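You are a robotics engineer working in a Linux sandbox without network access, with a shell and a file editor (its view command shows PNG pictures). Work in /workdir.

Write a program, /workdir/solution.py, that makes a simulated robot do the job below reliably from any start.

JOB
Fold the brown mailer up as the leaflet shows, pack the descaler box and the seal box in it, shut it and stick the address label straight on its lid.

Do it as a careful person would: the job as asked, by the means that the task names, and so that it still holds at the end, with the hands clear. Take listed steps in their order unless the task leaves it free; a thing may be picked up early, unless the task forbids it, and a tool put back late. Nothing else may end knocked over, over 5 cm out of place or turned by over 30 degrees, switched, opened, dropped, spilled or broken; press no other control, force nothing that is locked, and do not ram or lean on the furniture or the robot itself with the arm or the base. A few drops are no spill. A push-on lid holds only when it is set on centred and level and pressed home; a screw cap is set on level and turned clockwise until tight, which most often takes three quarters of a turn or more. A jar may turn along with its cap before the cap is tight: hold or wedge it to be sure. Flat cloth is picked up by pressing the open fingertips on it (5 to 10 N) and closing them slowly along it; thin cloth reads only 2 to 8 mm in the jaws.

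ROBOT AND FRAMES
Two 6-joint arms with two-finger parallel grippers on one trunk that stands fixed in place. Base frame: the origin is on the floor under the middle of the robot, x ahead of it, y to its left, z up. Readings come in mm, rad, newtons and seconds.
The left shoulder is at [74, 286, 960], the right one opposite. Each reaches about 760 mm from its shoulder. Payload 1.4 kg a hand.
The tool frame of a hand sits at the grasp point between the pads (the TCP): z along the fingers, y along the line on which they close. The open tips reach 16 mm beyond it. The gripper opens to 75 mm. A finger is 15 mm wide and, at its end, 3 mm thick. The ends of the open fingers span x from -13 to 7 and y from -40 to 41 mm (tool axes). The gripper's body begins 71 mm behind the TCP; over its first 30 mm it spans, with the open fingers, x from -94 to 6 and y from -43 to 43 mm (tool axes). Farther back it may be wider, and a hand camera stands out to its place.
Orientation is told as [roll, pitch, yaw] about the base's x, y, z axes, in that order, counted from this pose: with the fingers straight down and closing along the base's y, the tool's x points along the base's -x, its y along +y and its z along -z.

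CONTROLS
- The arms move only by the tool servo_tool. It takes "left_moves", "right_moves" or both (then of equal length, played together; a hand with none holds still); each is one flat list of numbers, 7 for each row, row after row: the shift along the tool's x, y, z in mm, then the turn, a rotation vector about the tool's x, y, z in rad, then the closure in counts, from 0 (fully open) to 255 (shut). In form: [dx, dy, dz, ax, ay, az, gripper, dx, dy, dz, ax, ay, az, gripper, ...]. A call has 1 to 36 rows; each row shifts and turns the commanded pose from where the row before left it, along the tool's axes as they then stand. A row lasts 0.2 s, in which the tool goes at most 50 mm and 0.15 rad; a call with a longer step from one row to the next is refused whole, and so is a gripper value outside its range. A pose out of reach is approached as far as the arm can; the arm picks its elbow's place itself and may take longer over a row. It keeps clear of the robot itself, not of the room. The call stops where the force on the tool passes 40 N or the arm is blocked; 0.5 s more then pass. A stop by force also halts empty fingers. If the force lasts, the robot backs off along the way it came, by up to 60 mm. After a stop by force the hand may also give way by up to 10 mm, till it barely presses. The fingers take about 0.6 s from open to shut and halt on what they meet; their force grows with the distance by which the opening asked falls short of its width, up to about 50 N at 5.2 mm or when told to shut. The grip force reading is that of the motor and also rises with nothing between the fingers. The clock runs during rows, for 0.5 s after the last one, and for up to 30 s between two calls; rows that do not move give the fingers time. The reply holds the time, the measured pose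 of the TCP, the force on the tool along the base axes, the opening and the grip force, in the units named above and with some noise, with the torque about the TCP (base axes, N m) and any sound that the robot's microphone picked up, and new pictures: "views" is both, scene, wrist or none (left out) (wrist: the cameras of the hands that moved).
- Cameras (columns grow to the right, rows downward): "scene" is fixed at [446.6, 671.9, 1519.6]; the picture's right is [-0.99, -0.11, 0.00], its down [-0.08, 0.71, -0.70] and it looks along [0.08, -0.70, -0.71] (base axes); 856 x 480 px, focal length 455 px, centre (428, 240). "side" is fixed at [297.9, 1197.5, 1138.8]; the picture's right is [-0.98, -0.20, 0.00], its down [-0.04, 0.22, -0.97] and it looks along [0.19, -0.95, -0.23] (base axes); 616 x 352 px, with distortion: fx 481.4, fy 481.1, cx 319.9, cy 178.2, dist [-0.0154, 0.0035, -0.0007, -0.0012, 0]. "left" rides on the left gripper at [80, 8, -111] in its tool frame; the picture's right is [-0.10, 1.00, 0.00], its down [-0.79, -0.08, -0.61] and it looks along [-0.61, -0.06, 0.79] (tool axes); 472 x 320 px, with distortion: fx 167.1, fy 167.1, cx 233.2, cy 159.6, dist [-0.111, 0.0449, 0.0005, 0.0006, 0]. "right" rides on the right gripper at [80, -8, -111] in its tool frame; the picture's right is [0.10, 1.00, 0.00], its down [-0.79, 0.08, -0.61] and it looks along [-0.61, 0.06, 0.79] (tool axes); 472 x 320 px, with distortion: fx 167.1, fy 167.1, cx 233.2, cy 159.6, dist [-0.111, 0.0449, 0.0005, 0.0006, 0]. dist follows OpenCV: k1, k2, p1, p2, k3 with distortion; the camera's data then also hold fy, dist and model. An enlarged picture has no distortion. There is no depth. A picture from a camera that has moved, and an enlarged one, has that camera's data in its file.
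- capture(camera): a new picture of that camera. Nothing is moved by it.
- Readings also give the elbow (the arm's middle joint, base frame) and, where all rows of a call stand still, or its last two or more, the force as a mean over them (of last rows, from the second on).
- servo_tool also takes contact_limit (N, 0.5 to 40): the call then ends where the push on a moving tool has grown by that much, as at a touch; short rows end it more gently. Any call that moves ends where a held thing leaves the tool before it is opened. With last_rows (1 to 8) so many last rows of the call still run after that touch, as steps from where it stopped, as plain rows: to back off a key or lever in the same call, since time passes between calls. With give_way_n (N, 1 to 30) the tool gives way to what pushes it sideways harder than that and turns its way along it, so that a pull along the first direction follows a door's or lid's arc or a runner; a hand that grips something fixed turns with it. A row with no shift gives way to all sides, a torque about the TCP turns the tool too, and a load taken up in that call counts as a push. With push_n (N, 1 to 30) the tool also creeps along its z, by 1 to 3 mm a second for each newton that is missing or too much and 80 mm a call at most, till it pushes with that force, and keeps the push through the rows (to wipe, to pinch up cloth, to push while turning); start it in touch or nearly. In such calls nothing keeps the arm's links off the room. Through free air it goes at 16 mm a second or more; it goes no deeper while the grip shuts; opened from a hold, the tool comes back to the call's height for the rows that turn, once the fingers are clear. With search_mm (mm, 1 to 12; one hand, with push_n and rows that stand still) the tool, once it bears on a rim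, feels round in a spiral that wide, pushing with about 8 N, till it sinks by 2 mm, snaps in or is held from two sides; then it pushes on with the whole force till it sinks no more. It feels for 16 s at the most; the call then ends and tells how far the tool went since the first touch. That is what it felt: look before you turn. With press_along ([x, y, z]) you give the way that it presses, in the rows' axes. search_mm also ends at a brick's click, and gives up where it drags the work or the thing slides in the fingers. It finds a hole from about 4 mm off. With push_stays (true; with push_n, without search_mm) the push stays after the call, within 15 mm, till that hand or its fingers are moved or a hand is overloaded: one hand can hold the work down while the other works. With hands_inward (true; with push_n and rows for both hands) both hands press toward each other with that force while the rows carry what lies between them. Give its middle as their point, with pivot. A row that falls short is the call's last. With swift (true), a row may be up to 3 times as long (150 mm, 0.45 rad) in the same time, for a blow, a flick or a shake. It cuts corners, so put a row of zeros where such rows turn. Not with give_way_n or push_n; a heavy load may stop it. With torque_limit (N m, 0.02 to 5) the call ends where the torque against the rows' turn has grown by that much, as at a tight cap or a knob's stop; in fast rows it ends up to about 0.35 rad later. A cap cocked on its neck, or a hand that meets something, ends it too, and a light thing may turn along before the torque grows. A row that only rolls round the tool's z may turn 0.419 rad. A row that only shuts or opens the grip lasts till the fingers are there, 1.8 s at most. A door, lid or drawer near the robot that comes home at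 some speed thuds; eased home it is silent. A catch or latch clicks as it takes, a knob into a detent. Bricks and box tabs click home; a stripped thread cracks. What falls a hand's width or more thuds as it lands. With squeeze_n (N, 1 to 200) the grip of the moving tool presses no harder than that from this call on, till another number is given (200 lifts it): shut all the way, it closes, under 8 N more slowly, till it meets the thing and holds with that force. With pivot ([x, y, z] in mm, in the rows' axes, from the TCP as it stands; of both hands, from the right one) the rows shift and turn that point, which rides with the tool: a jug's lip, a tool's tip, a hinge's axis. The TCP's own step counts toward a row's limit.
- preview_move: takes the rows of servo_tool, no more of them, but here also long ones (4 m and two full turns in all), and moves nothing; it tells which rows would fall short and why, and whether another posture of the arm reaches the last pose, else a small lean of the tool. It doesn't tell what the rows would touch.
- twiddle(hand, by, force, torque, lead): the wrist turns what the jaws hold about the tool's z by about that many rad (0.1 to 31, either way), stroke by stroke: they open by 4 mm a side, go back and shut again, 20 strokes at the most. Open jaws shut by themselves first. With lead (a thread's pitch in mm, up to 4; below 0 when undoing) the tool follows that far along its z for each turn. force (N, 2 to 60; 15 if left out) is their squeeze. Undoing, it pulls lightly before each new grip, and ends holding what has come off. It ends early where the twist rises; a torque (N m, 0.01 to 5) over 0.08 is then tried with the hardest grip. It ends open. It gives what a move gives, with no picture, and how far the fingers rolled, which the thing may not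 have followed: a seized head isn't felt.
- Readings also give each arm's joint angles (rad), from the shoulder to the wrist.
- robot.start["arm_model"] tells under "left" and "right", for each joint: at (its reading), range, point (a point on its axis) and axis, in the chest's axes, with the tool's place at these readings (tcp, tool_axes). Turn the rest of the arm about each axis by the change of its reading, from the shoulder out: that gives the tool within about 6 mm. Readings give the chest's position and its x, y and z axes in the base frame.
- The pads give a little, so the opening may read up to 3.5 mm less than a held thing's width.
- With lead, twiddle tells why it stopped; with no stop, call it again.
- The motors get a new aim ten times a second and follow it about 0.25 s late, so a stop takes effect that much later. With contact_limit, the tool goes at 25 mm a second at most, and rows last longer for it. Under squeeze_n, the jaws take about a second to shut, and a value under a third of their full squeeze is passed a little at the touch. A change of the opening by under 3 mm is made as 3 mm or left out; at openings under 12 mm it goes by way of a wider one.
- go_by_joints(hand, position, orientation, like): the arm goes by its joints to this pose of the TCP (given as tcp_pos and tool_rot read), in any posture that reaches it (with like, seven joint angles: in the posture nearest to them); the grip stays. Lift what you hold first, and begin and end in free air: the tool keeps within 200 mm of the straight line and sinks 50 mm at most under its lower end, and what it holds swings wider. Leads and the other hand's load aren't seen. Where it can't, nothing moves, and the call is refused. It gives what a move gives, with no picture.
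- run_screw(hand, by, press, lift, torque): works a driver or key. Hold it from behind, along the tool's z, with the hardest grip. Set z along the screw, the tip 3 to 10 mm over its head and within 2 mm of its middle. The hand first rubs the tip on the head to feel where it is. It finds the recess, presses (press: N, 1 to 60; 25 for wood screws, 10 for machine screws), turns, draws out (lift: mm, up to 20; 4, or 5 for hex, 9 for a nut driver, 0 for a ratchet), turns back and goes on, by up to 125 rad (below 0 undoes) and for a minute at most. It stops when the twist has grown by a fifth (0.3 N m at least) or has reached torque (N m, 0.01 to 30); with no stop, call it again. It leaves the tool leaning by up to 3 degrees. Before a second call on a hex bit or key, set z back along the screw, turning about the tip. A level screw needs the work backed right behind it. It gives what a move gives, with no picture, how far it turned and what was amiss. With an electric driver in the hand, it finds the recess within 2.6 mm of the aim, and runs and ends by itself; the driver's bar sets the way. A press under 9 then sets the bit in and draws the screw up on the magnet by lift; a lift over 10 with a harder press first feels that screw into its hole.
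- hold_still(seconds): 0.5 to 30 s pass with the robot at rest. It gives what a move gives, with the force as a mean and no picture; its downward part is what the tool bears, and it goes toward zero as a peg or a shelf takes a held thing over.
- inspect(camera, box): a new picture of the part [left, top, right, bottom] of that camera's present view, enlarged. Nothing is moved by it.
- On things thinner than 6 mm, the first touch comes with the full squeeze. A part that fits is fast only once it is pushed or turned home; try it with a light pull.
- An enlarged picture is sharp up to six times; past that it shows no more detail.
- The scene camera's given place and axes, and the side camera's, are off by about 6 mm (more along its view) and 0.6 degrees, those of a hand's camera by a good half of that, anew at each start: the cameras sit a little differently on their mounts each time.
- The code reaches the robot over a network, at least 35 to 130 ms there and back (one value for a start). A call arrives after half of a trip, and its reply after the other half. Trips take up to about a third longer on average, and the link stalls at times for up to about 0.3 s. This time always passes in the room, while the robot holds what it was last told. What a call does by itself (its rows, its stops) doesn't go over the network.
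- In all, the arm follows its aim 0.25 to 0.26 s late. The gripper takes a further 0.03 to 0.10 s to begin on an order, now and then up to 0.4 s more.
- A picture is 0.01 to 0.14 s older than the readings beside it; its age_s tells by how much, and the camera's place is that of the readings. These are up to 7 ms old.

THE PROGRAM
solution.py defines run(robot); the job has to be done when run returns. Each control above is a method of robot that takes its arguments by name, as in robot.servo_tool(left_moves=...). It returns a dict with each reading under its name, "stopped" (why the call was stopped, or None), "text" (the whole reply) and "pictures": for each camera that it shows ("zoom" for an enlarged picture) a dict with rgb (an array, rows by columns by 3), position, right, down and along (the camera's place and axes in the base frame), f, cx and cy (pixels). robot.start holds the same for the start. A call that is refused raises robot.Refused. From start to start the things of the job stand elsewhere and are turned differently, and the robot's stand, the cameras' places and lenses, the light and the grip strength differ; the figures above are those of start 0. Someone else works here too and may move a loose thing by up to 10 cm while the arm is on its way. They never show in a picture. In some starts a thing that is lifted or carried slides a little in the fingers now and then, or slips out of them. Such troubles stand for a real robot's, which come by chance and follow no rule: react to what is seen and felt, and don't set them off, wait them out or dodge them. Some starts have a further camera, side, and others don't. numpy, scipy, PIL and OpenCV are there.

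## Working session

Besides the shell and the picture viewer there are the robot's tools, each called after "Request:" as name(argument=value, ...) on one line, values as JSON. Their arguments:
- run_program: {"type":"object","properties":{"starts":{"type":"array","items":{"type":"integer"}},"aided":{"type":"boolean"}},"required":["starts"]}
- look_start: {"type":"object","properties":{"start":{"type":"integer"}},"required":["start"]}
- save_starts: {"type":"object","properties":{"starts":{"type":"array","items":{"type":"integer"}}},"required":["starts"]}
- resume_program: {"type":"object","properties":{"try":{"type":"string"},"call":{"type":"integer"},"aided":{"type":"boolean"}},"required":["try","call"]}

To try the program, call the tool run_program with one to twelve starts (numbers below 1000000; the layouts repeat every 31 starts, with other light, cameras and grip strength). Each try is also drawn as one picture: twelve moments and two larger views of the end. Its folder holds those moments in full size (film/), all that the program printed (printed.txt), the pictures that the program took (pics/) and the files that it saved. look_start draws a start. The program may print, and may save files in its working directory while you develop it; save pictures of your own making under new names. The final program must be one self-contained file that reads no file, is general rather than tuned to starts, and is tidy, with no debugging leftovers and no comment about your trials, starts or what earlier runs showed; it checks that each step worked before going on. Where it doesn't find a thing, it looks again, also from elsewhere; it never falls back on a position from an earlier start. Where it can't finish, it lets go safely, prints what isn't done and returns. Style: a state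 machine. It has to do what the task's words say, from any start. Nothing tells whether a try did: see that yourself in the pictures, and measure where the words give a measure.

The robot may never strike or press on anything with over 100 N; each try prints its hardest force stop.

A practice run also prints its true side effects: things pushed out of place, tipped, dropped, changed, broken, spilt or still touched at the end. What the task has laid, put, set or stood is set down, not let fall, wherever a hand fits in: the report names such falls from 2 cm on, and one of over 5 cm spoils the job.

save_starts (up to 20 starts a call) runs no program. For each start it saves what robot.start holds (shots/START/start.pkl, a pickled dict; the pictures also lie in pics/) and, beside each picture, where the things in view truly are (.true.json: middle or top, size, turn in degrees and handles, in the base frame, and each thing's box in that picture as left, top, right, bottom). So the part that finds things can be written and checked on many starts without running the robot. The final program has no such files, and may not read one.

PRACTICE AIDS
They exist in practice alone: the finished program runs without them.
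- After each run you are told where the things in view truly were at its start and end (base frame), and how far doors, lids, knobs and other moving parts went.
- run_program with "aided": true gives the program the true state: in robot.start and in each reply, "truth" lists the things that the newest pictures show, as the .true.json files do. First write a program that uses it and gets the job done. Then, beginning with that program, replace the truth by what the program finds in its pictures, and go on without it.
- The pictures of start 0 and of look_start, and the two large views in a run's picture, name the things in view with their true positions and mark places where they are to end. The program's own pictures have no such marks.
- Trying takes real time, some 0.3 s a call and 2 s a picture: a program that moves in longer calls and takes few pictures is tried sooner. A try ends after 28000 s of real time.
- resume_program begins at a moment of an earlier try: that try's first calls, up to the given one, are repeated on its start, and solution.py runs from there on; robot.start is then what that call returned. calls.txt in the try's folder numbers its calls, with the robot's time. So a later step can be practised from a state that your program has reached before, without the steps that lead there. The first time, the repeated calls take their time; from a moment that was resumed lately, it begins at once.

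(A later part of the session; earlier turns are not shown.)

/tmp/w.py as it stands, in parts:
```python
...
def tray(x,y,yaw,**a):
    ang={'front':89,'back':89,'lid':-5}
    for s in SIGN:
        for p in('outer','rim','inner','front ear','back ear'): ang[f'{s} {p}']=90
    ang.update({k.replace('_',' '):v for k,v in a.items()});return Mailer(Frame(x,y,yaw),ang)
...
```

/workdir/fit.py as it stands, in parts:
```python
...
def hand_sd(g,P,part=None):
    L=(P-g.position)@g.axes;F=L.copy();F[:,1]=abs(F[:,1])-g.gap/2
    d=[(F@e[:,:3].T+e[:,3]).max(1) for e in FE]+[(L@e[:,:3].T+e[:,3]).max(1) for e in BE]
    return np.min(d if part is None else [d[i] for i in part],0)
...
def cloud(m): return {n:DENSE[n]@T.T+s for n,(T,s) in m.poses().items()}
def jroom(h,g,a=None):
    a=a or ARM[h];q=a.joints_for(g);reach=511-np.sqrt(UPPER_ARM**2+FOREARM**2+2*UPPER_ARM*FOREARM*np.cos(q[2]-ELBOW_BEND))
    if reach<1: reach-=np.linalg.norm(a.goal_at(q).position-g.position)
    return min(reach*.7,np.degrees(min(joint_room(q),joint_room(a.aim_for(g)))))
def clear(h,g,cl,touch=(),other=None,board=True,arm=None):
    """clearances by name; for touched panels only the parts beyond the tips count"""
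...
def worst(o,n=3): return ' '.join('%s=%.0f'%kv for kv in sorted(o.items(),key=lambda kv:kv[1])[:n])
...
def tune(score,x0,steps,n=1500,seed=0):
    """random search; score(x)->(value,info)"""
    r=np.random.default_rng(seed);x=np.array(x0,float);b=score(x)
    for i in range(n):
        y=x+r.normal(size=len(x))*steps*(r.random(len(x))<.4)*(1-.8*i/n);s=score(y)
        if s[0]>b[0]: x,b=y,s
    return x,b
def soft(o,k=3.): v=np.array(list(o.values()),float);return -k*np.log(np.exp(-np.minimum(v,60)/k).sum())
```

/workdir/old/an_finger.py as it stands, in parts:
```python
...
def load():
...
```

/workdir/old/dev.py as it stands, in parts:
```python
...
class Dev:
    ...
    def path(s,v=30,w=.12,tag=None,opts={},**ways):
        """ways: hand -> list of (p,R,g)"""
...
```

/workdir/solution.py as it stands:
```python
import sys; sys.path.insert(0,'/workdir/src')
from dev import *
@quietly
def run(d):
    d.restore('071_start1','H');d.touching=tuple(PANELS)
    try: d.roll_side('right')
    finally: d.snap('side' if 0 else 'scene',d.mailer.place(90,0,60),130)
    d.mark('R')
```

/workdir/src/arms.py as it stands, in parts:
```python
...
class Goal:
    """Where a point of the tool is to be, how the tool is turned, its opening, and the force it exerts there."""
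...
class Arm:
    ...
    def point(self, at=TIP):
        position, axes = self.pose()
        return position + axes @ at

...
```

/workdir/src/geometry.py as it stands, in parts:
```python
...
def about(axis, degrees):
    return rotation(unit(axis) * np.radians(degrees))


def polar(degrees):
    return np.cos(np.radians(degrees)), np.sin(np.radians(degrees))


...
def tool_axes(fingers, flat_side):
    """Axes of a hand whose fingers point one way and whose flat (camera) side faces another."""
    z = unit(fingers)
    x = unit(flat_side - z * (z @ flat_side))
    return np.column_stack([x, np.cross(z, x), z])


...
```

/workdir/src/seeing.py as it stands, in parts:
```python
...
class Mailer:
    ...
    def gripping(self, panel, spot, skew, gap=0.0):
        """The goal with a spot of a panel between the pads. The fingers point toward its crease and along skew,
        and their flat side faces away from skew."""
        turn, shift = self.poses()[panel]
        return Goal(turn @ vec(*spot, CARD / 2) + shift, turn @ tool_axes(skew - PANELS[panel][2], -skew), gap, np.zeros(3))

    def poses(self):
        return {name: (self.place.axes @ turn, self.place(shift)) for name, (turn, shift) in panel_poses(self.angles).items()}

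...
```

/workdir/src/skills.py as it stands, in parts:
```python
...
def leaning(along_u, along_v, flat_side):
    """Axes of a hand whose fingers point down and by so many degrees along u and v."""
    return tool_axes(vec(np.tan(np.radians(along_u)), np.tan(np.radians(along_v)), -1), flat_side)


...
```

```bash
cd /workdir; ls runs/070_start0 runs/070_start0/pics | head -60; cat /tmp/w.py; ls pics | tail -30
```

```text
runs/070_start0:
calls.txt
cp_W.pkl
cp_X.pkl
film
film.png
log.pkl
ov_0468_v0.png
ov_0468_v1.png
ov_0468_v2.png
ov_0484_v0.png
ov_0484_v1.png
pics
printed.txt
solution.py

runs/070_start0/pics:
509_zoom.json
509_zoom.png
526_zoom.json
526_zoom.png
527_left.json
527_left.png
528_right.json
528_right.png
529_zoom.json
529_zoom.png
544_zoom.json
544_zoom.png
545_right.json
545_right.png
546_zoom.json
546_zoom.png
import sys; sys.path.insert(0,'/workdir')
from fit import *
def tray(x,y,yaw,**a):
    ang={'front':89,'back':89,'lid':-5}
    for s in SIGN:
        for p in('outer','rim','inner','front ear','back ear'): ang[f'{s} {p}']=90
    ang.update({k.replace('_',' '):v for k,v in a.items()});return Mailer(Frame(x,y,yaw),ang)
def wing_goal(side,m,tilt,lv,up,gap,d=38,h=48):
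    s=SIGN[side];ax=m.place.axes@leaning(-s*tilt,lv,-s*U*(1 if up else -1))
    p=m.point(f'{side} wing',s*(87+d),124.4+h,-1)
    return Goal(p,ax,gap,TIP-Y*gap/2*np.sign(ax[:,1]@m.place.axes[:,1]))
if __name__=='__main__':
  for side,places in(('left',[(402,218,-84),(420,180,-84)]),('right',[(402,218,-84),(420,200,-60),(420,160,-70),(420,220,-45)])):
    s=SIGN[side]
    for pl in places:
      for flap in(0,60):
        res=[]
        for tilt in(35,45,55,65,75):
          for lv in(0,15):
            for up in(0,1):
              o={}
              for th,gap in((-10,75),(45,75),(90,75),(130,45),(165,14)):
                m=tray(*pl,flap=flap,**{f'{side}_wing':th});g=wing_goal(side,m,tilt,lv,up,gap)
                hold=Goal(m.place(-s*95,-10,25),m.place.axes@leaning(0,36,-V),9)
                for k,v in clear(side,g,cloud(m),(f'{side} wing',)+(('lid',) if th>120 else ()),hold).items():
                    if k in('lid',f'{side} wing') and (th>160 or th<0): continue
                    o[k]=min(o.get(k,999),v)
              res.append((min(o.values()),(tilt,lv,up),o))
        print(side,pl,flap,' ; '.join('%s %s'%(k,worst(o,3)) for _,k,o in sorted(res,key=lambda r:-r[0])[:3]))
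m.png
m2.png
```

View /workdir/start0/pics/000_scene.png

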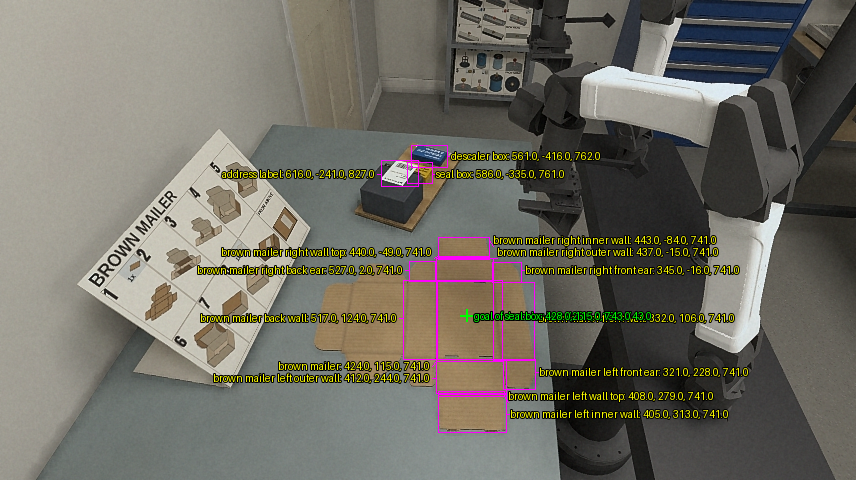

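View /workdir/runs/070_start0/pics/546_zoom.png

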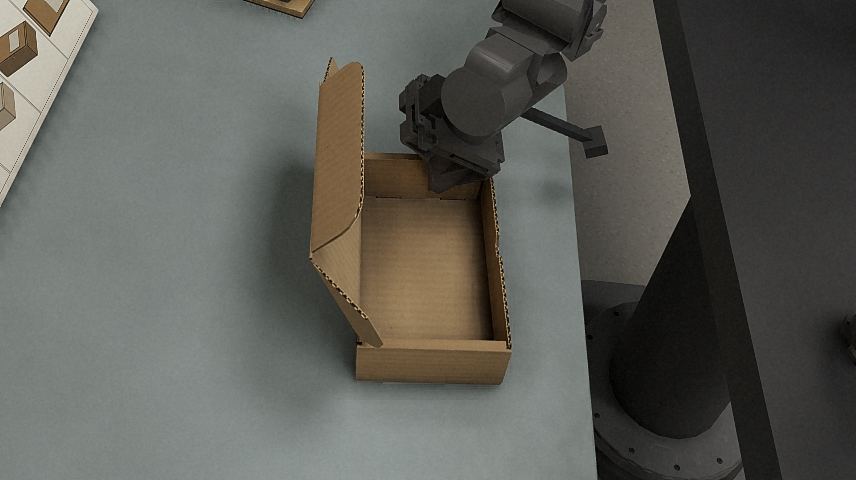

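```bash
cd /workdir; cat runs/070_start0/printed.txt | cut -c1-220 | tail -50; cat runs/070_start0/solution.py; python3 -c "
import json
t=json.load(open('shots/0/pics/000_scene.true.json')) if 0 else None
import glob;print(glob.glob('shots/0/*'),glob.glob('shots/0/pics/*'))"
```

```text
#453 ready |l e2,-1,0 F-1,0,1 | 402,219,742 y-84 LI=98 LID?-4
#454 wing 11 |l e8,-9,2 F-1,-1,1 | 401,219,741 y-83 LI=98 lw=9 LID?-4
#455 wing 34 |l e3,0,2 F-1,-1,2 | 400,219,741 y-83 LI=98 lw=14 LID?-4
#456 wing 57 |l e-5,5,2 F2,-2,1 | 399,219,742 y-82 LI=98 lw=21 LID?-4
#457 wing 79 |l e-9,8,5 F5,1,-0 | 399,218,742 y-82 LI=98 lw=30 LID?-4
#458 wing 102 |l e-11,10,4 F5,0,-0 | 400,215,741 y-83 LI=98 lw=42 LID?-4
#459 wing 125 |l e-13,10,2 F6,1,-1 | 405,210,741 y-84 LI=98 lw=50 LID?-4
#460 wing 147 |l e-18,14,4 F7,1,-2 | 415,202,741 y-86 LI=98 lw=59 LID=7
#461 wing 170 |l e-17,12,10 F9,2,-4 | 423,195,741 y-89 LI=98 lw=65 LID=5
#463 most |l e-15,15,9 F9,1,-5 | 424,194,741 y-90 LI=98 lw=64 LID=5
   seen  q0.52 ~0 ~4 [413.4 210. ] -84.8 front=90 back=88 lid=2 lfe=90 lbe=90 lw=70 lo=90 lr=90 li=90 rfe=90 rbe=90 ro=90 rr=90 ri=90
#468 wing | 407,213,742 y-85 B=90 LI=98 lw=42 LID?5
checkpoint W call 469
#473 gripped |l e-2,-1,-3 F-0,-1,2 g17.1 | 406,214,742 y-85 B=90 LI?98 lw=42
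#474 flap -20 45 |l e2,-10,0 F-0,4,-1 g2.5 | 410,214,742 y-86 B=88 LI?98 lw=42 LID=-16 TF=37
#475 flap -35 75 |l e3,-1,0 F-0,3,-1 g2.5 | 410,214,742 y-86 B=86 LI?98 lw=42 LID=-32 TF=71
#476 flap -45 105 |l e2,-1,3 F-0,5,-2 g2.5 | 410,215,742 y-86 B=86 LI?98 lw=42 LID=-40 TF=101
#477 flap -50 128 |l e2,-0,4 F-1,-1,1 g2.5 | 411,215,742 y-86 B=85 LI?98 lw=42 LID=-45 TF=124
   seen  q0.71 ~0 ~1 ~2 [409.3 212.8] -85.8 front=90 back=88 lid=-16 flap=56 lfe=90 lbe=90 lw=72 lo=90 lr=90 li=90 rfe=90 rbe=90 ro=90 rr=90 ri=90
#484 flap | 408,216,742 y-85 B=88 LI=98 lw?42 LID=-16 TF?57
checkpoint X call 485
import sys; sys.path.insert(0,'/workdir/src')
from dev import *
dev_short=lambda t:' '.join(w for w in t.split() if w[:2] in('LI','TF','lw','rw','B=') or w[0] in '0123456789yt')
@experiment
def run(d):
    d.restore('069_start0','P');H=d.hands;d.touching=('left wing','flap','right outer','right inner','right rim')
    A=d.spy.angles;d.spy.angles=lambda:dev_short(A())
    d.fold_wing('left');d.look({'lid':10,'left wing':15},8);d.show('wing');d.snap();d.checkpoint('W')
    d.fold_flap('left');d.park('left');d.look({'lid':10,'flap':15,'left wing':5},8);d.show('flap');d.snap();d.checkpoint('X')
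['shots/0/start.pkl', 'shots/0/pics'] ['shots/0/pics/000_scene.png', 'shots/0/pics/000_left.json', 'shots/0/pics/000_left.png', 'shots/0/pics/000_side.true.json', 'shots/0/pics/000_scene.json', 'shots/0/pics/000_scene.true.json', 'shots/0/pics/000_right.true.json', 'shots/0/pics/000_right.png', 'shots/0/pics/000_left.true.json', 'shots/0/pics/000_side.json', 'shots/0/pics/000_right.json', 'shots/0/pics/000_side.png']
```

View /workdir/runs/070_start0/film.png

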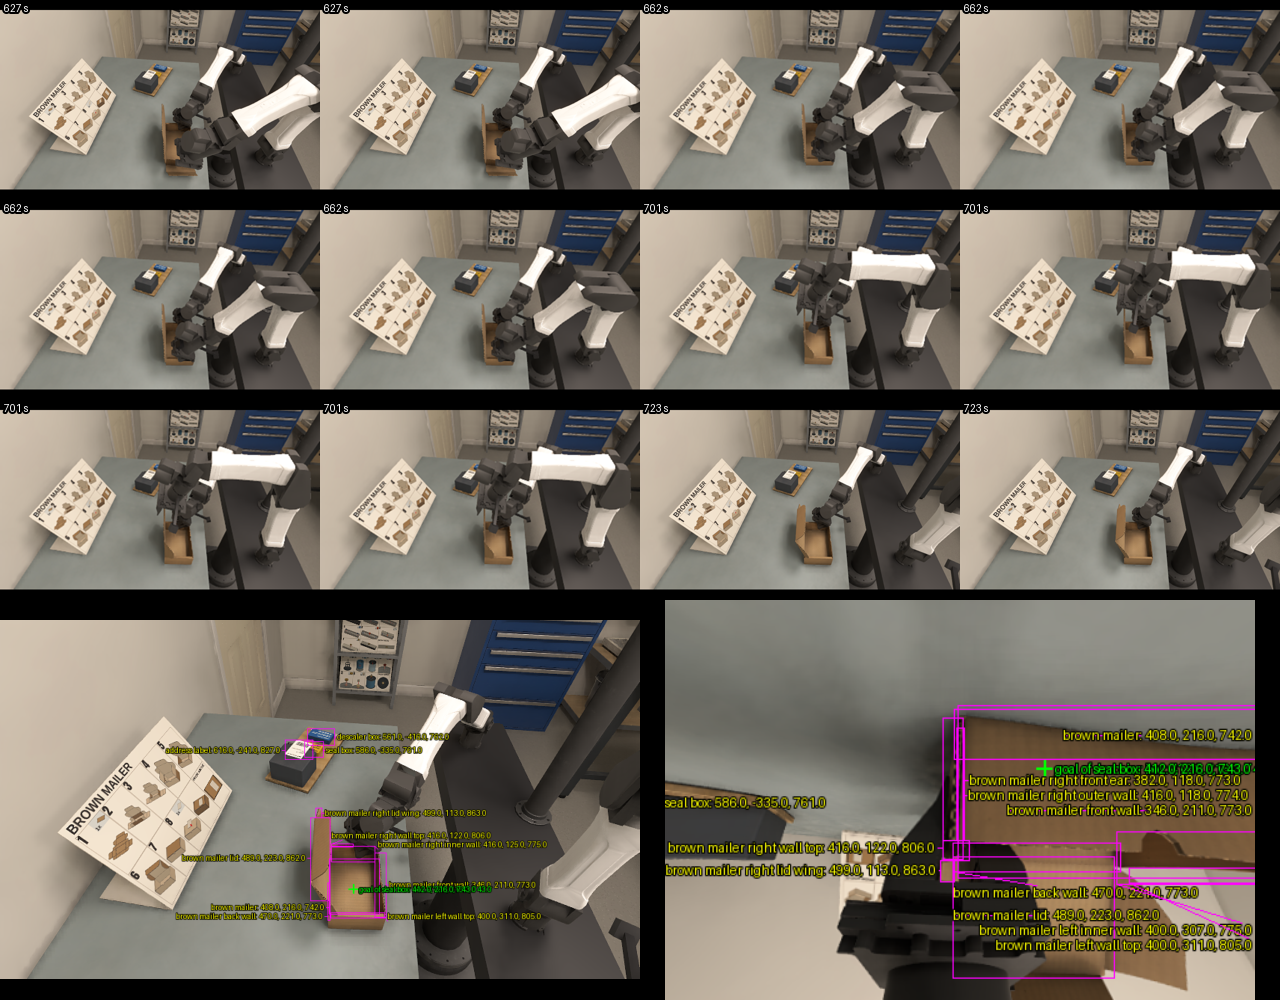

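```bash
cd /workdir; ls runs/070_start0/film; python3 -c "
import json
t=json.load(open('shots/0/pics/000_scene.true.json'))
t=t['things'] if isinstance(t,dict) else t
for x in t: print(json.dumps(x)[:420])"
```

```text
00_627s.png
01_627s.png
02_662s.png
03_662s.png
04_662s.png
05_662s.png
06_701s.png
07_701s.png
08_701s.png
09_701s.png
10_723s.png
11_723s.png
{"name": "brown mailer", "centre": [424.0, 115.0, 741.0], "size": [196.0, 123.0, 3.0], "yaw": -84.0, "tilt": 0, "foot_top_z": [740.0, 743.0], "box": [436, 280, 502, 361]}
{"name": "descaler box", "centre": [561.0, -416.0, 762.0], "size": [90.0, 50.0, 20.0], "yaw": -17.0, "tilt": 0, "foot_top_z": [752.0, 772.0], "box": [411, 145, 447, 167]}
{"name": "brown mailer inside", "top": [428.0, 115.0, 743.0], "size": [152.0, 96.0], "yaw": -84.0}
{"name": "seal box", "centre": [586.0, -335.0, 761.0], "size": [75.0, 46.0, 18.0], "yaw": -17.0, "tilt": 0, "foot_top_z": [752.0, 770.0], "box": [407, 162, 432, 183]}
{"name": "address label", "centre": [616.0, -241.0, 827.0], "size": [60.0, 90.0, 0.0], "yaw": -17.0, "tilt": 0, "foot_top_z": [826.0, 828.0], "box": [381, 160, 418, 186]}
{"name": "brown mailer right front ear", "centre": [345.0, -16.0, 741.0], "handles": [[351.0, -38.0, 741.0]], "moves": "turns", "axis": [-1.0, -0.1, 0.0], "pivot": [340.0, 11.0, 741.0], "now": -0.0, "shut_open": [90.0, 0.0], "box": [492, 262, 521, 282]}
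{"name": "brown mailer front wall", "centre": [332.0, 106.0, 741.0], "moves": "turns", "axis": [-0.1, 1.0, 0.0], "pivot": [363.0, 109.0, 741.0], "now": 0.0, "shut_open": [90.0, 0.0], "box": [493, 282, 534, 360]}
{"name": "brown mailer right outer wall", "centre": [437.0, -15.0, 741.0], "moves": "turns", "axis": [-1.0, -0.1, 0.0], "pivot": [434.0, 17.0, 741.0], "now": 0.0, "shut_open": [90.0, 0.0], "box": [436, 258, 493, 281]}
{"name": "brown mailer right wall top", "centre": [440.0, -49.0, 741.0], "moves": "turns", "axis": [-1.0, -0.1, 0.0], "pivot": [440.0, -46.0, 741.0], "now": 0.0, "shut_open": [90.0, 0.0], "box": [438, 256, 489, 259]}
{"name": "brown mailer left front ear", "centre": [321.0, 228.0, 741.0], "handles": [[323.0, 250.0, 741.0]], "moves": "turns", "axis": [1.0, 0.1, 0.0], "pivot": [322.0, 200.0, 741.0], "now": -0.0, "shut_open": [90.0, 0.0], "box": [503, 359, 535, 389]}
{"name": "brown mailer right inner wall", "centre": [443.0, -84.0, 741.0], "handles": [[446.0, -107.0, 741.0]], "moves": "turns", "axis": [-1.0, -0.1, 0.0], "pivot": [440.0, -53.0, 741.0], "now": 0.0, "shut_open": [90.0, 0.0], "box": [438, 237, 489, 257]}
{"name": "brown mailer left outer wall", "centre": [412.0, 244.0, 741.0], "moves": "turns", "axis": [1.0, 0.1, 0.0], "pivot": [415.0, 212.0, 741.0], "now": 0.0, "shut_open": [90.0, 0.0], "box": [436, 359, 506, 393]}
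{"name": "brown mailer right back ear", "centre": [527.0, 2.0, 741.0], "handles": [[525.0, -21.0, 741.0]], "moves": "turns", "axis": [-1.0, -0.1, 0.0], "pivot": [527.0, 29.0, 741.0], "now": 0.0, "shut_open": [90.0, 0.0], "box": [409, 261, 435, 281]}
{"name": "brown mailer back wall", "centre": [517.0, 124.0, 741.0], "moves": "turns", "axis": [0.1, -1.0, 0.0], "pivot": [485.0, 121.0, 741.0], "now": -0.0, "shut_open": [90.0, 0.0], "box": [403, 280, 437, 359]}
{"name": "brown mailer left wall top", "centre": [408.0, 279.0, 741.0], "moves": "turns", "axis": [1.0, 0.1, 0.0], "pivot": [409.0, 275.0, 741.0], "now": 0.0, "shut_open": [90.0, 0.0], "box": [438, 391, 504, 396]}
{"name": "brown mailer left inner wall", "centre": [405.0, 313.0, 741.0], "handles": [[403.0, 336.0, 741.0]], "moves": "turns", "axis": [1.0, 0.1, 0.0], "pivot": [408.0, 282.0, 741.0], "now": 0.0, "shut_open": [90.0, 0.0], "box": [438, 394, 506, 432]}
```

```bash
mkdir -p /tmp/s; cat > /tmp/s/w2.py <<'E'
import sys; sys.path.insert(0,'/tmp')
from w import *
def wgrip(side,m,d,h,phi,up,gap=2.5):
    s=SIGN[side];T,sh=m.poses()[f'{side} wing'];c,n=polar(phi)
    f=-c*V-n*s*U
    ax=T@tool_axes(f,(V*n-c*s*U)*(1 if up else -1))
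    return Goal(T@vec(s*(87+d),124.4+h,1.5)+sh,ax,gap,np.zeros(3))
def holder(side,m,kind):
    s=SIGN[side]
    if kind=='wall': return Goal(m.place(s*95,-10,25),m.place.axes@leaning(0,36,-V),9)
    if kind=='wallf': return Goal(m.place(s*95,-40,30),m.place.axes@leaning(0,40,-V),9)
    return m.gripping('front',(s*62,-101),-s*.43*U,2.5)
if __name__=='__main__':
  for side,places in(('left',[(402,218,-84),(420,180,-84)]),('right',[(402,218,-84),(400,170,-90),(400,170,-105),(400,170,-70)])):
    for pl in places:
      for flap,lid in((0,-5),(57,-16)):
        res=[]
        for phi in(0,20,35,50,65,80):
          for up in(0,1):
            o={};best=-1
            for th in(0,45,90,110,130,145,160):
                m=tray(*pl,flap=flap,lid=lid,**{f'{side}_wing':th});g=wgrip(side,m,42,88,phi,up)
                c=clear(side,g,cloud(m),(f'{side} wing',),holder(OTHER[side],m,'wall'));c.pop(f'{side} wing')
                if min(c.values())<0: break
                best=th
            res.append((best,(phi,up),c))
        print(side,pl,flap,' ; '.join('%s %d %s'%(k,b,worst(o,1)) for b,k,o in sorted(res,key=lambda r:-r[0])[:5]))
E
cd /workdir; time python3 /tmp/s/w2.py
```

```text
left (402, 218, -84) 0 (35, 0) 45 flap=-4 ; (0, 1) 0 joint=-12 ; (20, 1) 0 joint=-6 ; (35, 1) 0 joint=-4 ; (50, 1) 0 joint=-4
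left (402, 218, -84) 57 (0, 0) -1 joint=-8 ; (0, 1) -1 joint=-9 ; (20, 0) -1 joint=-11 ; (20, 1) -1 joint=-10 ; (35, 0) -1 joint=-16
left (420, 180, -84) 0 (50, 0) 110 flap=-0 ; (35, 0) 45 flap=-4 ; (0, 1) 0 joint=-18 ; (20, 1) 0 joint=-14 ; (35, 1) 0 joint=-13
left (420, 180, -84) 57 (0, 0) -1 joint=-15 ; (0, 1) -1 joint=-14 ; (20, 0) -1 joint=-15 ; (20, 1) -1 joint=-10 ; (35, 0) -1 joint=-16
right (402, 218, -84) 0 (50, 0) 90 joint=-24 ; (65, 0) 90 joint=-6 ; (0, 0) -1 joint=-85 ; (0, 1) -1 joint=-52 ; (20, 0) -1 joint=-53
right (402, 218, -84) 57 (65, 0) 45 flap=-2 ; (0, 0) -1 joint=-117 ; (0, 1) -1 joint=-85 ; (20, 0) -1 joint=-87 ; (20, 1) -1 joint=-53
right (400, 170, -90) 0 (65, 0) 110 joint=-57 ; (50, 0) 90 joint=-1 ; (35, 0) 45 flap=-4 ; (0, 0) -1 joint=-53 ; (0, 1) -1 joint=-18
right (400, 170, -90) 57 (50, 0) 45 flap=-7 ; (65, 0) 45 flap=-2 ; (0, 0) -1 joint=-83 ; (0, 1) -1 joint=-50 ; (20, 0) -1 joint=-52
right (400, 170, -105) 0 (50, 0) 90 joint=-19 ; (65, 0) 90 joint=-21 ; (35, 0) 45 flap=-4 ; (0, 0) -1 joint=-31 ; (0, 1) -1 joint=-23
right (400, 170, -105) 57 (35, 0) 45 flap=-8 ; (50, 0) 45 flap=-7 ; (65, 0) 45 flap=-2 ; (0, 0) -1 joint=-53 ; (0, 1) -1 joint=-18
right (400, 170, -70) 0 (0, 0) -1 joint=-82 ; (0, 1) -1 joint=-64 ; (20, 0) -1 joint=-65 ; (20, 1) -1 joint=-46 ; (35, 0) -1 joint=-51
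right (400, 170, -70) 57 (0, 0) -1 joint=-119 ; (0, 1) -1 joint=-102 ; (20, 0) -1 joint=-104 ; (20, 1) -1 joint=-83 ; (35, 0) -1 joint=-90
real	0m2.194s
user	0m2.233s
sys	0m0.064s
```

```bash
cat > /tmp/s/w3.py <<'E'
import sys; sys.path.insert(0,'/tmp/s')
from w2 import *
side=sys.argv[1];kind=sys.argv[2];first=int(sys.argv[3]);up=int(sys.argv[4]);s=SIGN[side];oth=OTHER[side]
def pinch(m,tilt,az,gap,d,h):
    ax=m.place.axes@about(Z,s*-az)@leaning(-s*tilt,0,-s*U*(1 if up else -1))
    p=m.point(f'{side} wing',s*(87+d),124.4+h,-1)
    return Goal(p,ax,gap,TIP-Y*gap/2*np.sign(ax[:,1]@m.place.axes[:,1]))
def score(x):
    px,py,yaw,p0,p1,h,tilt,az,hp=x;o={}
    extra={} if first else {f'{oth}_wing':92}
    def add(tag,c):
        for k,v in c.items(): o[tag+k]=min(o.get(tag+k,99),v)
    m=tray(px,py,yaw,**extra);H=holder(oth,m,kind)
    c=clear(oth,H,{k:v for k,v in cloud(m).items() if k in('lid',f'{oth} wing')});c.pop('table');add('H ',c)
    for th in(0,60,115):
        m=tray(px,py,yaw,**extra,**{f'{side}_wing':th});g=wgrip(side,m,44,h,p0+(p1-p0)*th/115,0,2.5 if th else 30)
        cl={k:v for k,v in cloud(m).items() if k in('lid','flap','front',f'{side} rim',f'{oth} wing')}
        c=clear(side,g,cl,(),H);c['flap']=c['flap']+8;c['lid']+=8;add('g ',c)
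    for th,gap in((60,75),(115,70),(165,18)):
        m=tray(px,py,yaw,**extra,**{f'{side}_wing':th});g=pinch(m,tilt,az*(165-th)/105,gap,36,hp)
        cl={k:v for k,v in cloud(m).items() if k in('front',f'{side} rim',f'{oth} wing')+(('flap','lid') if th<160 else ())}
        c=clear(side,g,cl,(),H)
        if th>160: c['flapdepth']=hand_sd(g.but(gap=12),cloud(m)['flap'],[5]).min()+8
        else: c['lid']+=8;c['flap']+=8
        add('p ',c)
    o['h']=(96-h)*4;o['hp']=min(hp-42,92-hp)*3;o['dphi']=40-abs(p1-p0);o['x']=min(px-375,520-px)
    return soft(o),o
x0=[420,190,-80,55,55,85,55,0,65] if side=='left' else [400,190,-100,60,60,85,60,0,65]
if len(sys.argv)>5: x0=eval(sys.argv[5])
x,b=tune(score,x0,vec(20,20,10,8,8,5,8,8,6),450)
print(sys.argv[1:5],x.round(),'%.1f'%b[0],worst(b[1],6))
E
cd /workdir; (for a in "left wall 1 1" "left wallf 0 1" "left wall 1 0" "left wallf 0 0"; do python3 /tmp/s/w3.py $a; done) & (for a in "right wall 1 0" "right front 1 0" "right wallf 0 0" "right front 0 0"; do python3 /tmp/s/w3.py $a; done); wait
```

```text
['left', 'wall', '1', '1'] [413. 239. -60.  50.  61.  86.  58.  -1.  68.] 4.6 H lid=7 H right wing=7 g lid=25 g joint=27 H joint=28 g flap=29
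['right', 'wall', '1', '0'] [437.  46. -93.  54.  59.  87.  58.   7.  82.] 4.6 H lid=7 H left wing=7 g lid=25 g flap=26 p flapdepth=28 p board=31
['left', 'wallf', '0', '1'] [407. 230. -67.  47.  59.  78.  55.  10.  69.] 4.9 H right wing=5 g joint=22 g lid=24 g flap=25 H board=25 dphi=28
['right', 'front', '1', '0'] [423.  61. -92.  48.  49.  91.  57.  -0.  81.] 12.9 g flap=15 g arms=16 h=20 g lid=25 p flapdepth=26 p board=33
['left', 'wall', '1', '0'] [417. 232. -62.  51.  62.  85.  61.  13.  79.] 4.6 H lid=7 H right wing=7 g lid=25 g joint=26 p joint=27 dphi=29
['right', 'wallf', '0', '0'] [438.  69. -90.  54.  63.  84.  58.   5.  82.] 4.9 H left wing=5 g lid=25 p flapdepth=27 g flap=31 hp=31 dphi=31
['left', 'wallf', '0', '0'] [415. 248. -60.  50.  63.  79.  60.  46.  80.] 4.9 H right wing=5 g lid=25 g joint=25 p joint=27 H board=27 dphi=28
['right', 'front', '0', '0'] [423.  61. -92.  48.  49.  91.  57.  -0.  81.] 12.9 g flap=15 g arms=16 h=20 g lid=25 p flapdepth=26 p board=33
```

```bash
cd /workdir; sed -i "s/o\['x'\]=min(px-375,520-px)/o['x']=min(px-355,520-px);o['y']=(py-140)/;s/c.pop('table');add('H ',c)/c.pop('table');add('H ',{k:v+(14 if 'wing' in k or k=='lid' else 0) for k,v in c.items()})/" /tmp/s/w3.py
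cat > /tmp/s/w4.py <<'E'
import sys; sys.path.insert(0,'/tmp/s')
from w2 import *
side=sys.argv[1];kind=sys.argv[2];first=int(sys.argv[3]);s=SIGN[side];oth=OTHER[side]
def score(x):
    px,py,yaw,p0,p1,h,lid=x;o={}
    extra={} if first else {f'{oth}_wing':92}
    def add(tag,c):
        for k,v in c.items(): o[tag+k]=min(o.get(tag+k,99),v)
    m=tray(px,py,yaw,**extra);H=holder(oth,m,kind)
    c=clear(oth,H,{});c.pop('table');add('H ',c)
    for th in(0,60,115,145,165):
        m=tray(px,py,yaw,**extra,lid=-5+lid*th/165,**{f'{side}_wing':th});g=wgrip(side,m,48,h,p0+(p1-p0)*th/165,0,2.5 if th else 30)
        cl={k:v for k,v in cloud(m).items() if k in('front',f'{side} rim',f'{oth} rim',f'{oth} wing')}
        add('g%d '%th,clear(side,g,cl,(),H))
    o['h']=(98-h)*4;o['dphi']=45-abs(p1-p0);o['x']=min(px-355,540-px);o['y']=py-140;o['phi']=(p1-55)*2;o['lid']=45-abs(lid)
    return soft(o),o
x0=[470,250,-80,55,65,85,0] if side=='left' else [400,190,-70,60,60,85,0]
x,b=tune(score,x0,vec(25,25,12,8,8,5,10),700)
print(sys.argv[1:5],x.round(),'%.1f'%b[0],worst(b[1],6))
E
(for a in "right front 0 0" "right wallf 0 0" "left wall 1 0"; do python3 /tmp/s/w3.py $a; done) & (for a in "right front 0" "right wallf 0" "left wall 1" "left front 1"; do python3 /tmp/s/w4.py $a; done); wait
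```

```text
['right', 'front', '0', '0'] [375. 156. -76.  61.  50.  91.  60.  -0.  81.] 10.8 g arms=14 y=16 g joint=16 g flap=16 h=19 x=20
['right', 'front', '0'] [354. 131. -66.  61.  45.  95.  34.] -23.3 phi=-21 g145 arms=-19 g165 arms=-19 g0 joint=-15 g165 joint=-13 y=-9
['right', 'wallf', '0', '0'] [417. 161. -83.  57.  67.  79.  60.  -1.  78.] 13.4 g joint=16 H left wing=19 H joint=19 g arms=21 y=21 p joint=22
['right', 'wallf', '0'] [347. 126. -65.  54.  49.  91.  22.] -19.9 g145 arms=-17 g165 arms=-15 y=-14 g165 joint=-12 g0 joint=-12 phi=-12
['left', 'wall', '1', '0'] [402. 235. -62.  48.  61.  86.  59.   9.  81.] 17.5 H lid=21 H right wing=21 g lid=25 g joint=26 dphi=27 p flapdepth=28
['left', 'wall', '1'] [369. 273. -88.  23.  58.  95. -13.] 1.2 g0 joint=5 phi=5 g165 arms=7 g165 joint=7 g115 arms=9 g145 arms=10
['left', 'front', '1'] [373. 235. -99.  24.  60.  66. -21.] 2.9 g0 joint=7 g165 joint=8 g145 arms=8 dphi=9 phi=10 g115 arms=14
```

```bash
cat > /tmp/s/w5.py <<'E'
import sys; sys.path.insert(0,'/tmp/s')
from w2 import *
side=sys.argv[1];kind=sys.argv[2];first=int(sys.argv[3]);s=SIGN[side];oth=OTHER[side];W=int(sys.argv[4])
def pinch(m,tilt,az,gap,d,h):
    ax=m.place.axes@about(Z,s*-az)@leaning(-s*tilt,0,s*U)
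    p=m.point(f'{side} wing',s*(87+d),124.4+h,-1)
    return Goal(p,ax,gap,TIP-Y*gap/2*np.sign(ax[:,1]@m.place.axes[:,1]))
def score(x):
    px,py,yaw,p0,p1,h,tilt,az,hp,ha,hb=x;o={}
    extra={} if first else {f'{oth}_wing':90}
    def add(tag,c):
        for k,v in c.items(): o[tag+k]=min(o.get(tag+k,99),v-(12 if k=='arms' else 0))
    m=tray(px,py,yaw,**extra)
    H=Goal(m.place(-s*95,ha,30),m.place.axes@leaning(0,hb,-V),9) if kind=='wall' else m.gripping('front',(-s*ha,-104),s*np.tan(np.radians(hb))*U,2.5)
    c=clear(oth,H,{k:v for k,v in cloud(m).items() if k in('lid',f'{oth} wing')+(('front',) if kind=='wall' else (f'{oth} rim',))});c.pop('table');add('H ',{k:v+(12 if k not in('joint','board','trunk') else 0) for k,v in c.items()})
    for th in(0,60,W):
        m=tray(px,py,yaw,**extra,**{f'{side}_wing':th});g=wgrip(side,m,44,h,p0+(p1-p0)*th/W,0,2.5 if th else 30)
        cl={k:v for k,v in cloud(m).items() if k in('lid','flap','front',f'{side} rim',f'{oth} wing')}
        c=clear(side,g,cl,(),H);c['flap']=c['flap']+8;c['lid']+=8;add('g ',c)
    for th,gap in((60,55),(115,55),(165,18)):
        m=tray(px,py,yaw,**extra,**{f'{side}_wing':th});g=pinch(m,tilt,0,gap,40,hp)
        cl={k:v for k,v in cloud(m).items() if k in('front',f'{side} rim',f'{oth} wing')}
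        c=clear(side,g,cl,(),H)
        if th>160: c['flapdepth']=hand_sd(g.but(gap=12),cloud(m)['flap'],[5]).min()+8
        add('p ',c)
    if side=='left':
      for lid,flap in((0,20),(-50,128)):
        g=tray(px,py,yaw,lid=lid,flap=flap).gripping('flap',(-30,284),.35*U,2.5);add('f ',clear(side,g,{},(),H))
    o['h']=(96-h)*4;o['hp']=min(hp-50,92-hp)*3;o['dphi']=30-abs(p1-p0);o['x']=min(px-355,520-px);o['y']=py-138
    return soft(o),o
x0=([402,220,-65,52,60,85,60,0,78] if side=='left' else [410,165,-83,57,62,82,60,0,78])+([-14,36] if kind=='wall' else [55,30])
x,b=tune(score,x0,vec(15,15,8,6,6,4,6,0,5,5,5),500)
print(sys.argv[1:5],x.round(),'%.1f'%b[0],worst(b[1],7))
E
cd /workdir; (for a in "right wall 1 110" "right front 0 110"; do python3 /tmp/s/w5.py $a; done) & (for a in "left front 0 110" "left wall 1 110"; do python3 /tmp/s/w5.py $a; done); wait
```

```text
['right', 'wall', '1', '110'] [396. 164. -83.  57.  61.  83.  59.   0.  82. -10.  39.] 17.7 H joint=22 H front=23 H lid=24 g lid=25 dphi=26 p flapdepth=26 y=26
['left', 'front', '0', '110'] [411. 264. -65.  52.  65.  79.  52.   0.  78.  51.  47.] 8.2 f joint=10 H joint=15 g joint=16 H right rim=16 H board=16 p flapdepth=16 dphi=17
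['right', 'front', '0', '110'] [407. 168. -86.  59.  68.  84.  59.   0.  81.  48.  46.] 15.7 H left rim=19 g arms=20 dphi=21 g board=23 p flapdepth=25 g lid=25 g joint=27
['left', 'wall', '1', '110'] [483. 233. -60.  59.  62.  74.  60.   0.  81.   2.  50.] 15.0 f arms=18 H front=18 f joint=23 g lid=26 p flapdepth=26 dphi=27 p joint=28
```

```bash
cat > /tmp/s/f1.py <<'E'
import sys; sys.path.insert(0,'/tmp/s')
from w2 import *
side=sys.argv[1];up=int(sys.argv[2]);s=SIGN[side];oth=OTHER[side];fix=eval(sys.argv[3])
def fgrip(m,u,r,phi,gap=2.5):
    T,sh=m.poses()['flap'];c,n=polar(phi);f=-c*V-n*s*U
    return Goal(T@vec(s*u,244.6+r,1.5)+sh,T@tool_axes(f,(V*n-c*s*U)*(1 if up else -1)),gap,np.zeros(3))
def score(x):
    px,py,yaw,p0,p1,u,r,l1,ha,hb=x;o={}
    if fix: px,py,yaw,ha,hb=fix
    def add(tag,c):
        for k,v in c.items(): o[tag+k]=min(o.get(tag+k,99),v-(12 if k=='arms' else 0))
    ex=dict(left_wing=90,right_wing=90);m=tray(px,py,yaw,**ex)
    H=m.gripping('front',(-s*ha,-104),s*np.tan(np.radians(hb))*U,2.5);add('H ',{'joint':jroom(oth,H)})
    for t,lid,flap in((0,-5,0),(.5,l1/2,60),(1,l1,120)):
        m=tray(px,py,yaw,lid=lid,flap=flap,**ex);g=fgrip(m,u,r,p0+(p1-p0)*t,2.5 if t else 30)
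        c=clear(side,g,{k:v for k,v in cloud(m).items() if k in('lid','left wing','right wing')},(),H);add('f%d '%flap,{k:v+(10 if 'wing' in k or k=='lid' else 0) for k,v in c.items()})
    o['dphi']=35-abs(p1-p0);o['r']=min(r-34,50-r)*4;o['u']=(74-u)*3;o['l']=(l1+62)*1.5;o['x']=min(px-355,520-px);o['y']=py-138
    return soft(o),o
x,b=tune(score,[407,168,-86,45,45,55,42,-40,48,46] if side=='right' else [430,250,-70,20,25,30,42,-45,51,47],vec(15,15,8,8,8,8,2,8,5,5),600)
print(sys.argv[1:5],x.round(),'%.1f'%b[0],worst(b[1],7))
E
cd /workdir; (python3 /tmp/s/f1.py right 0 "407,168,-86,48,46"; python3 /tmp/s/f1.py right 0 0;python3 /tmp/s/f1.py right 1 0) & (python3 /tmp/s/f1.py left 0 "411,250,-68,51,47"; python3 /tmp/s/f1.py left 0 0;python3 /tmp/s/f1.py left 1 0); wait
```

```text
['left', '0', '411,250,-68,51,47'] [371. 239. -57.  58.  50.   2.  42. -49.  42.  58.] 17.1 l=20 f120 joint=21 f120 lid=24 f0 joint=26 dphi=26 f120 left wing=27 H joint=28
['right', '0', '407,168,-86,48,46'] [ 371.  134. -110.   75.   58.   -4.   44.  -46.   40.   68.] 14.7 dphi=18 f0 joint=19 f120 right wing=20 f120 lid=24 l=25 r=25 f120 arms=27
['right', '0', '0'] [383. 162. -92.  64.  52.   5.  44. -46.  30.  54.] 17.5 dphi=23 H joint=24 f120 right wing=24 f120 lid=24 y=24 l=25 f120 arms=25
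['left', '0', '0'] [429. 170. -59.  35.  27.  23.  43. -47.  49.  60.] 19.2 l=23 f120 lid=23 f120 joint=26 dphi=27 f60 lid=28 f0 joint=28 f0 lid=28
['left', '1', '0'] [375. 221. -75.  20.  -0.   7.  44. -47.  14.  78.] 9.6 f0 joint=13 dphi=14 f60 joint=15 f120 left wing=15 f120 joint=20 x=20 l=22
['right', '1', '0'] [380. 146. -79.  43.  58.  71.  43. -28.  46.  24.] 0.3 f0 joint=3 f120 right wing=3 y=8 u=10 f60 joint=11 f120 joint=17 dphi=21
```

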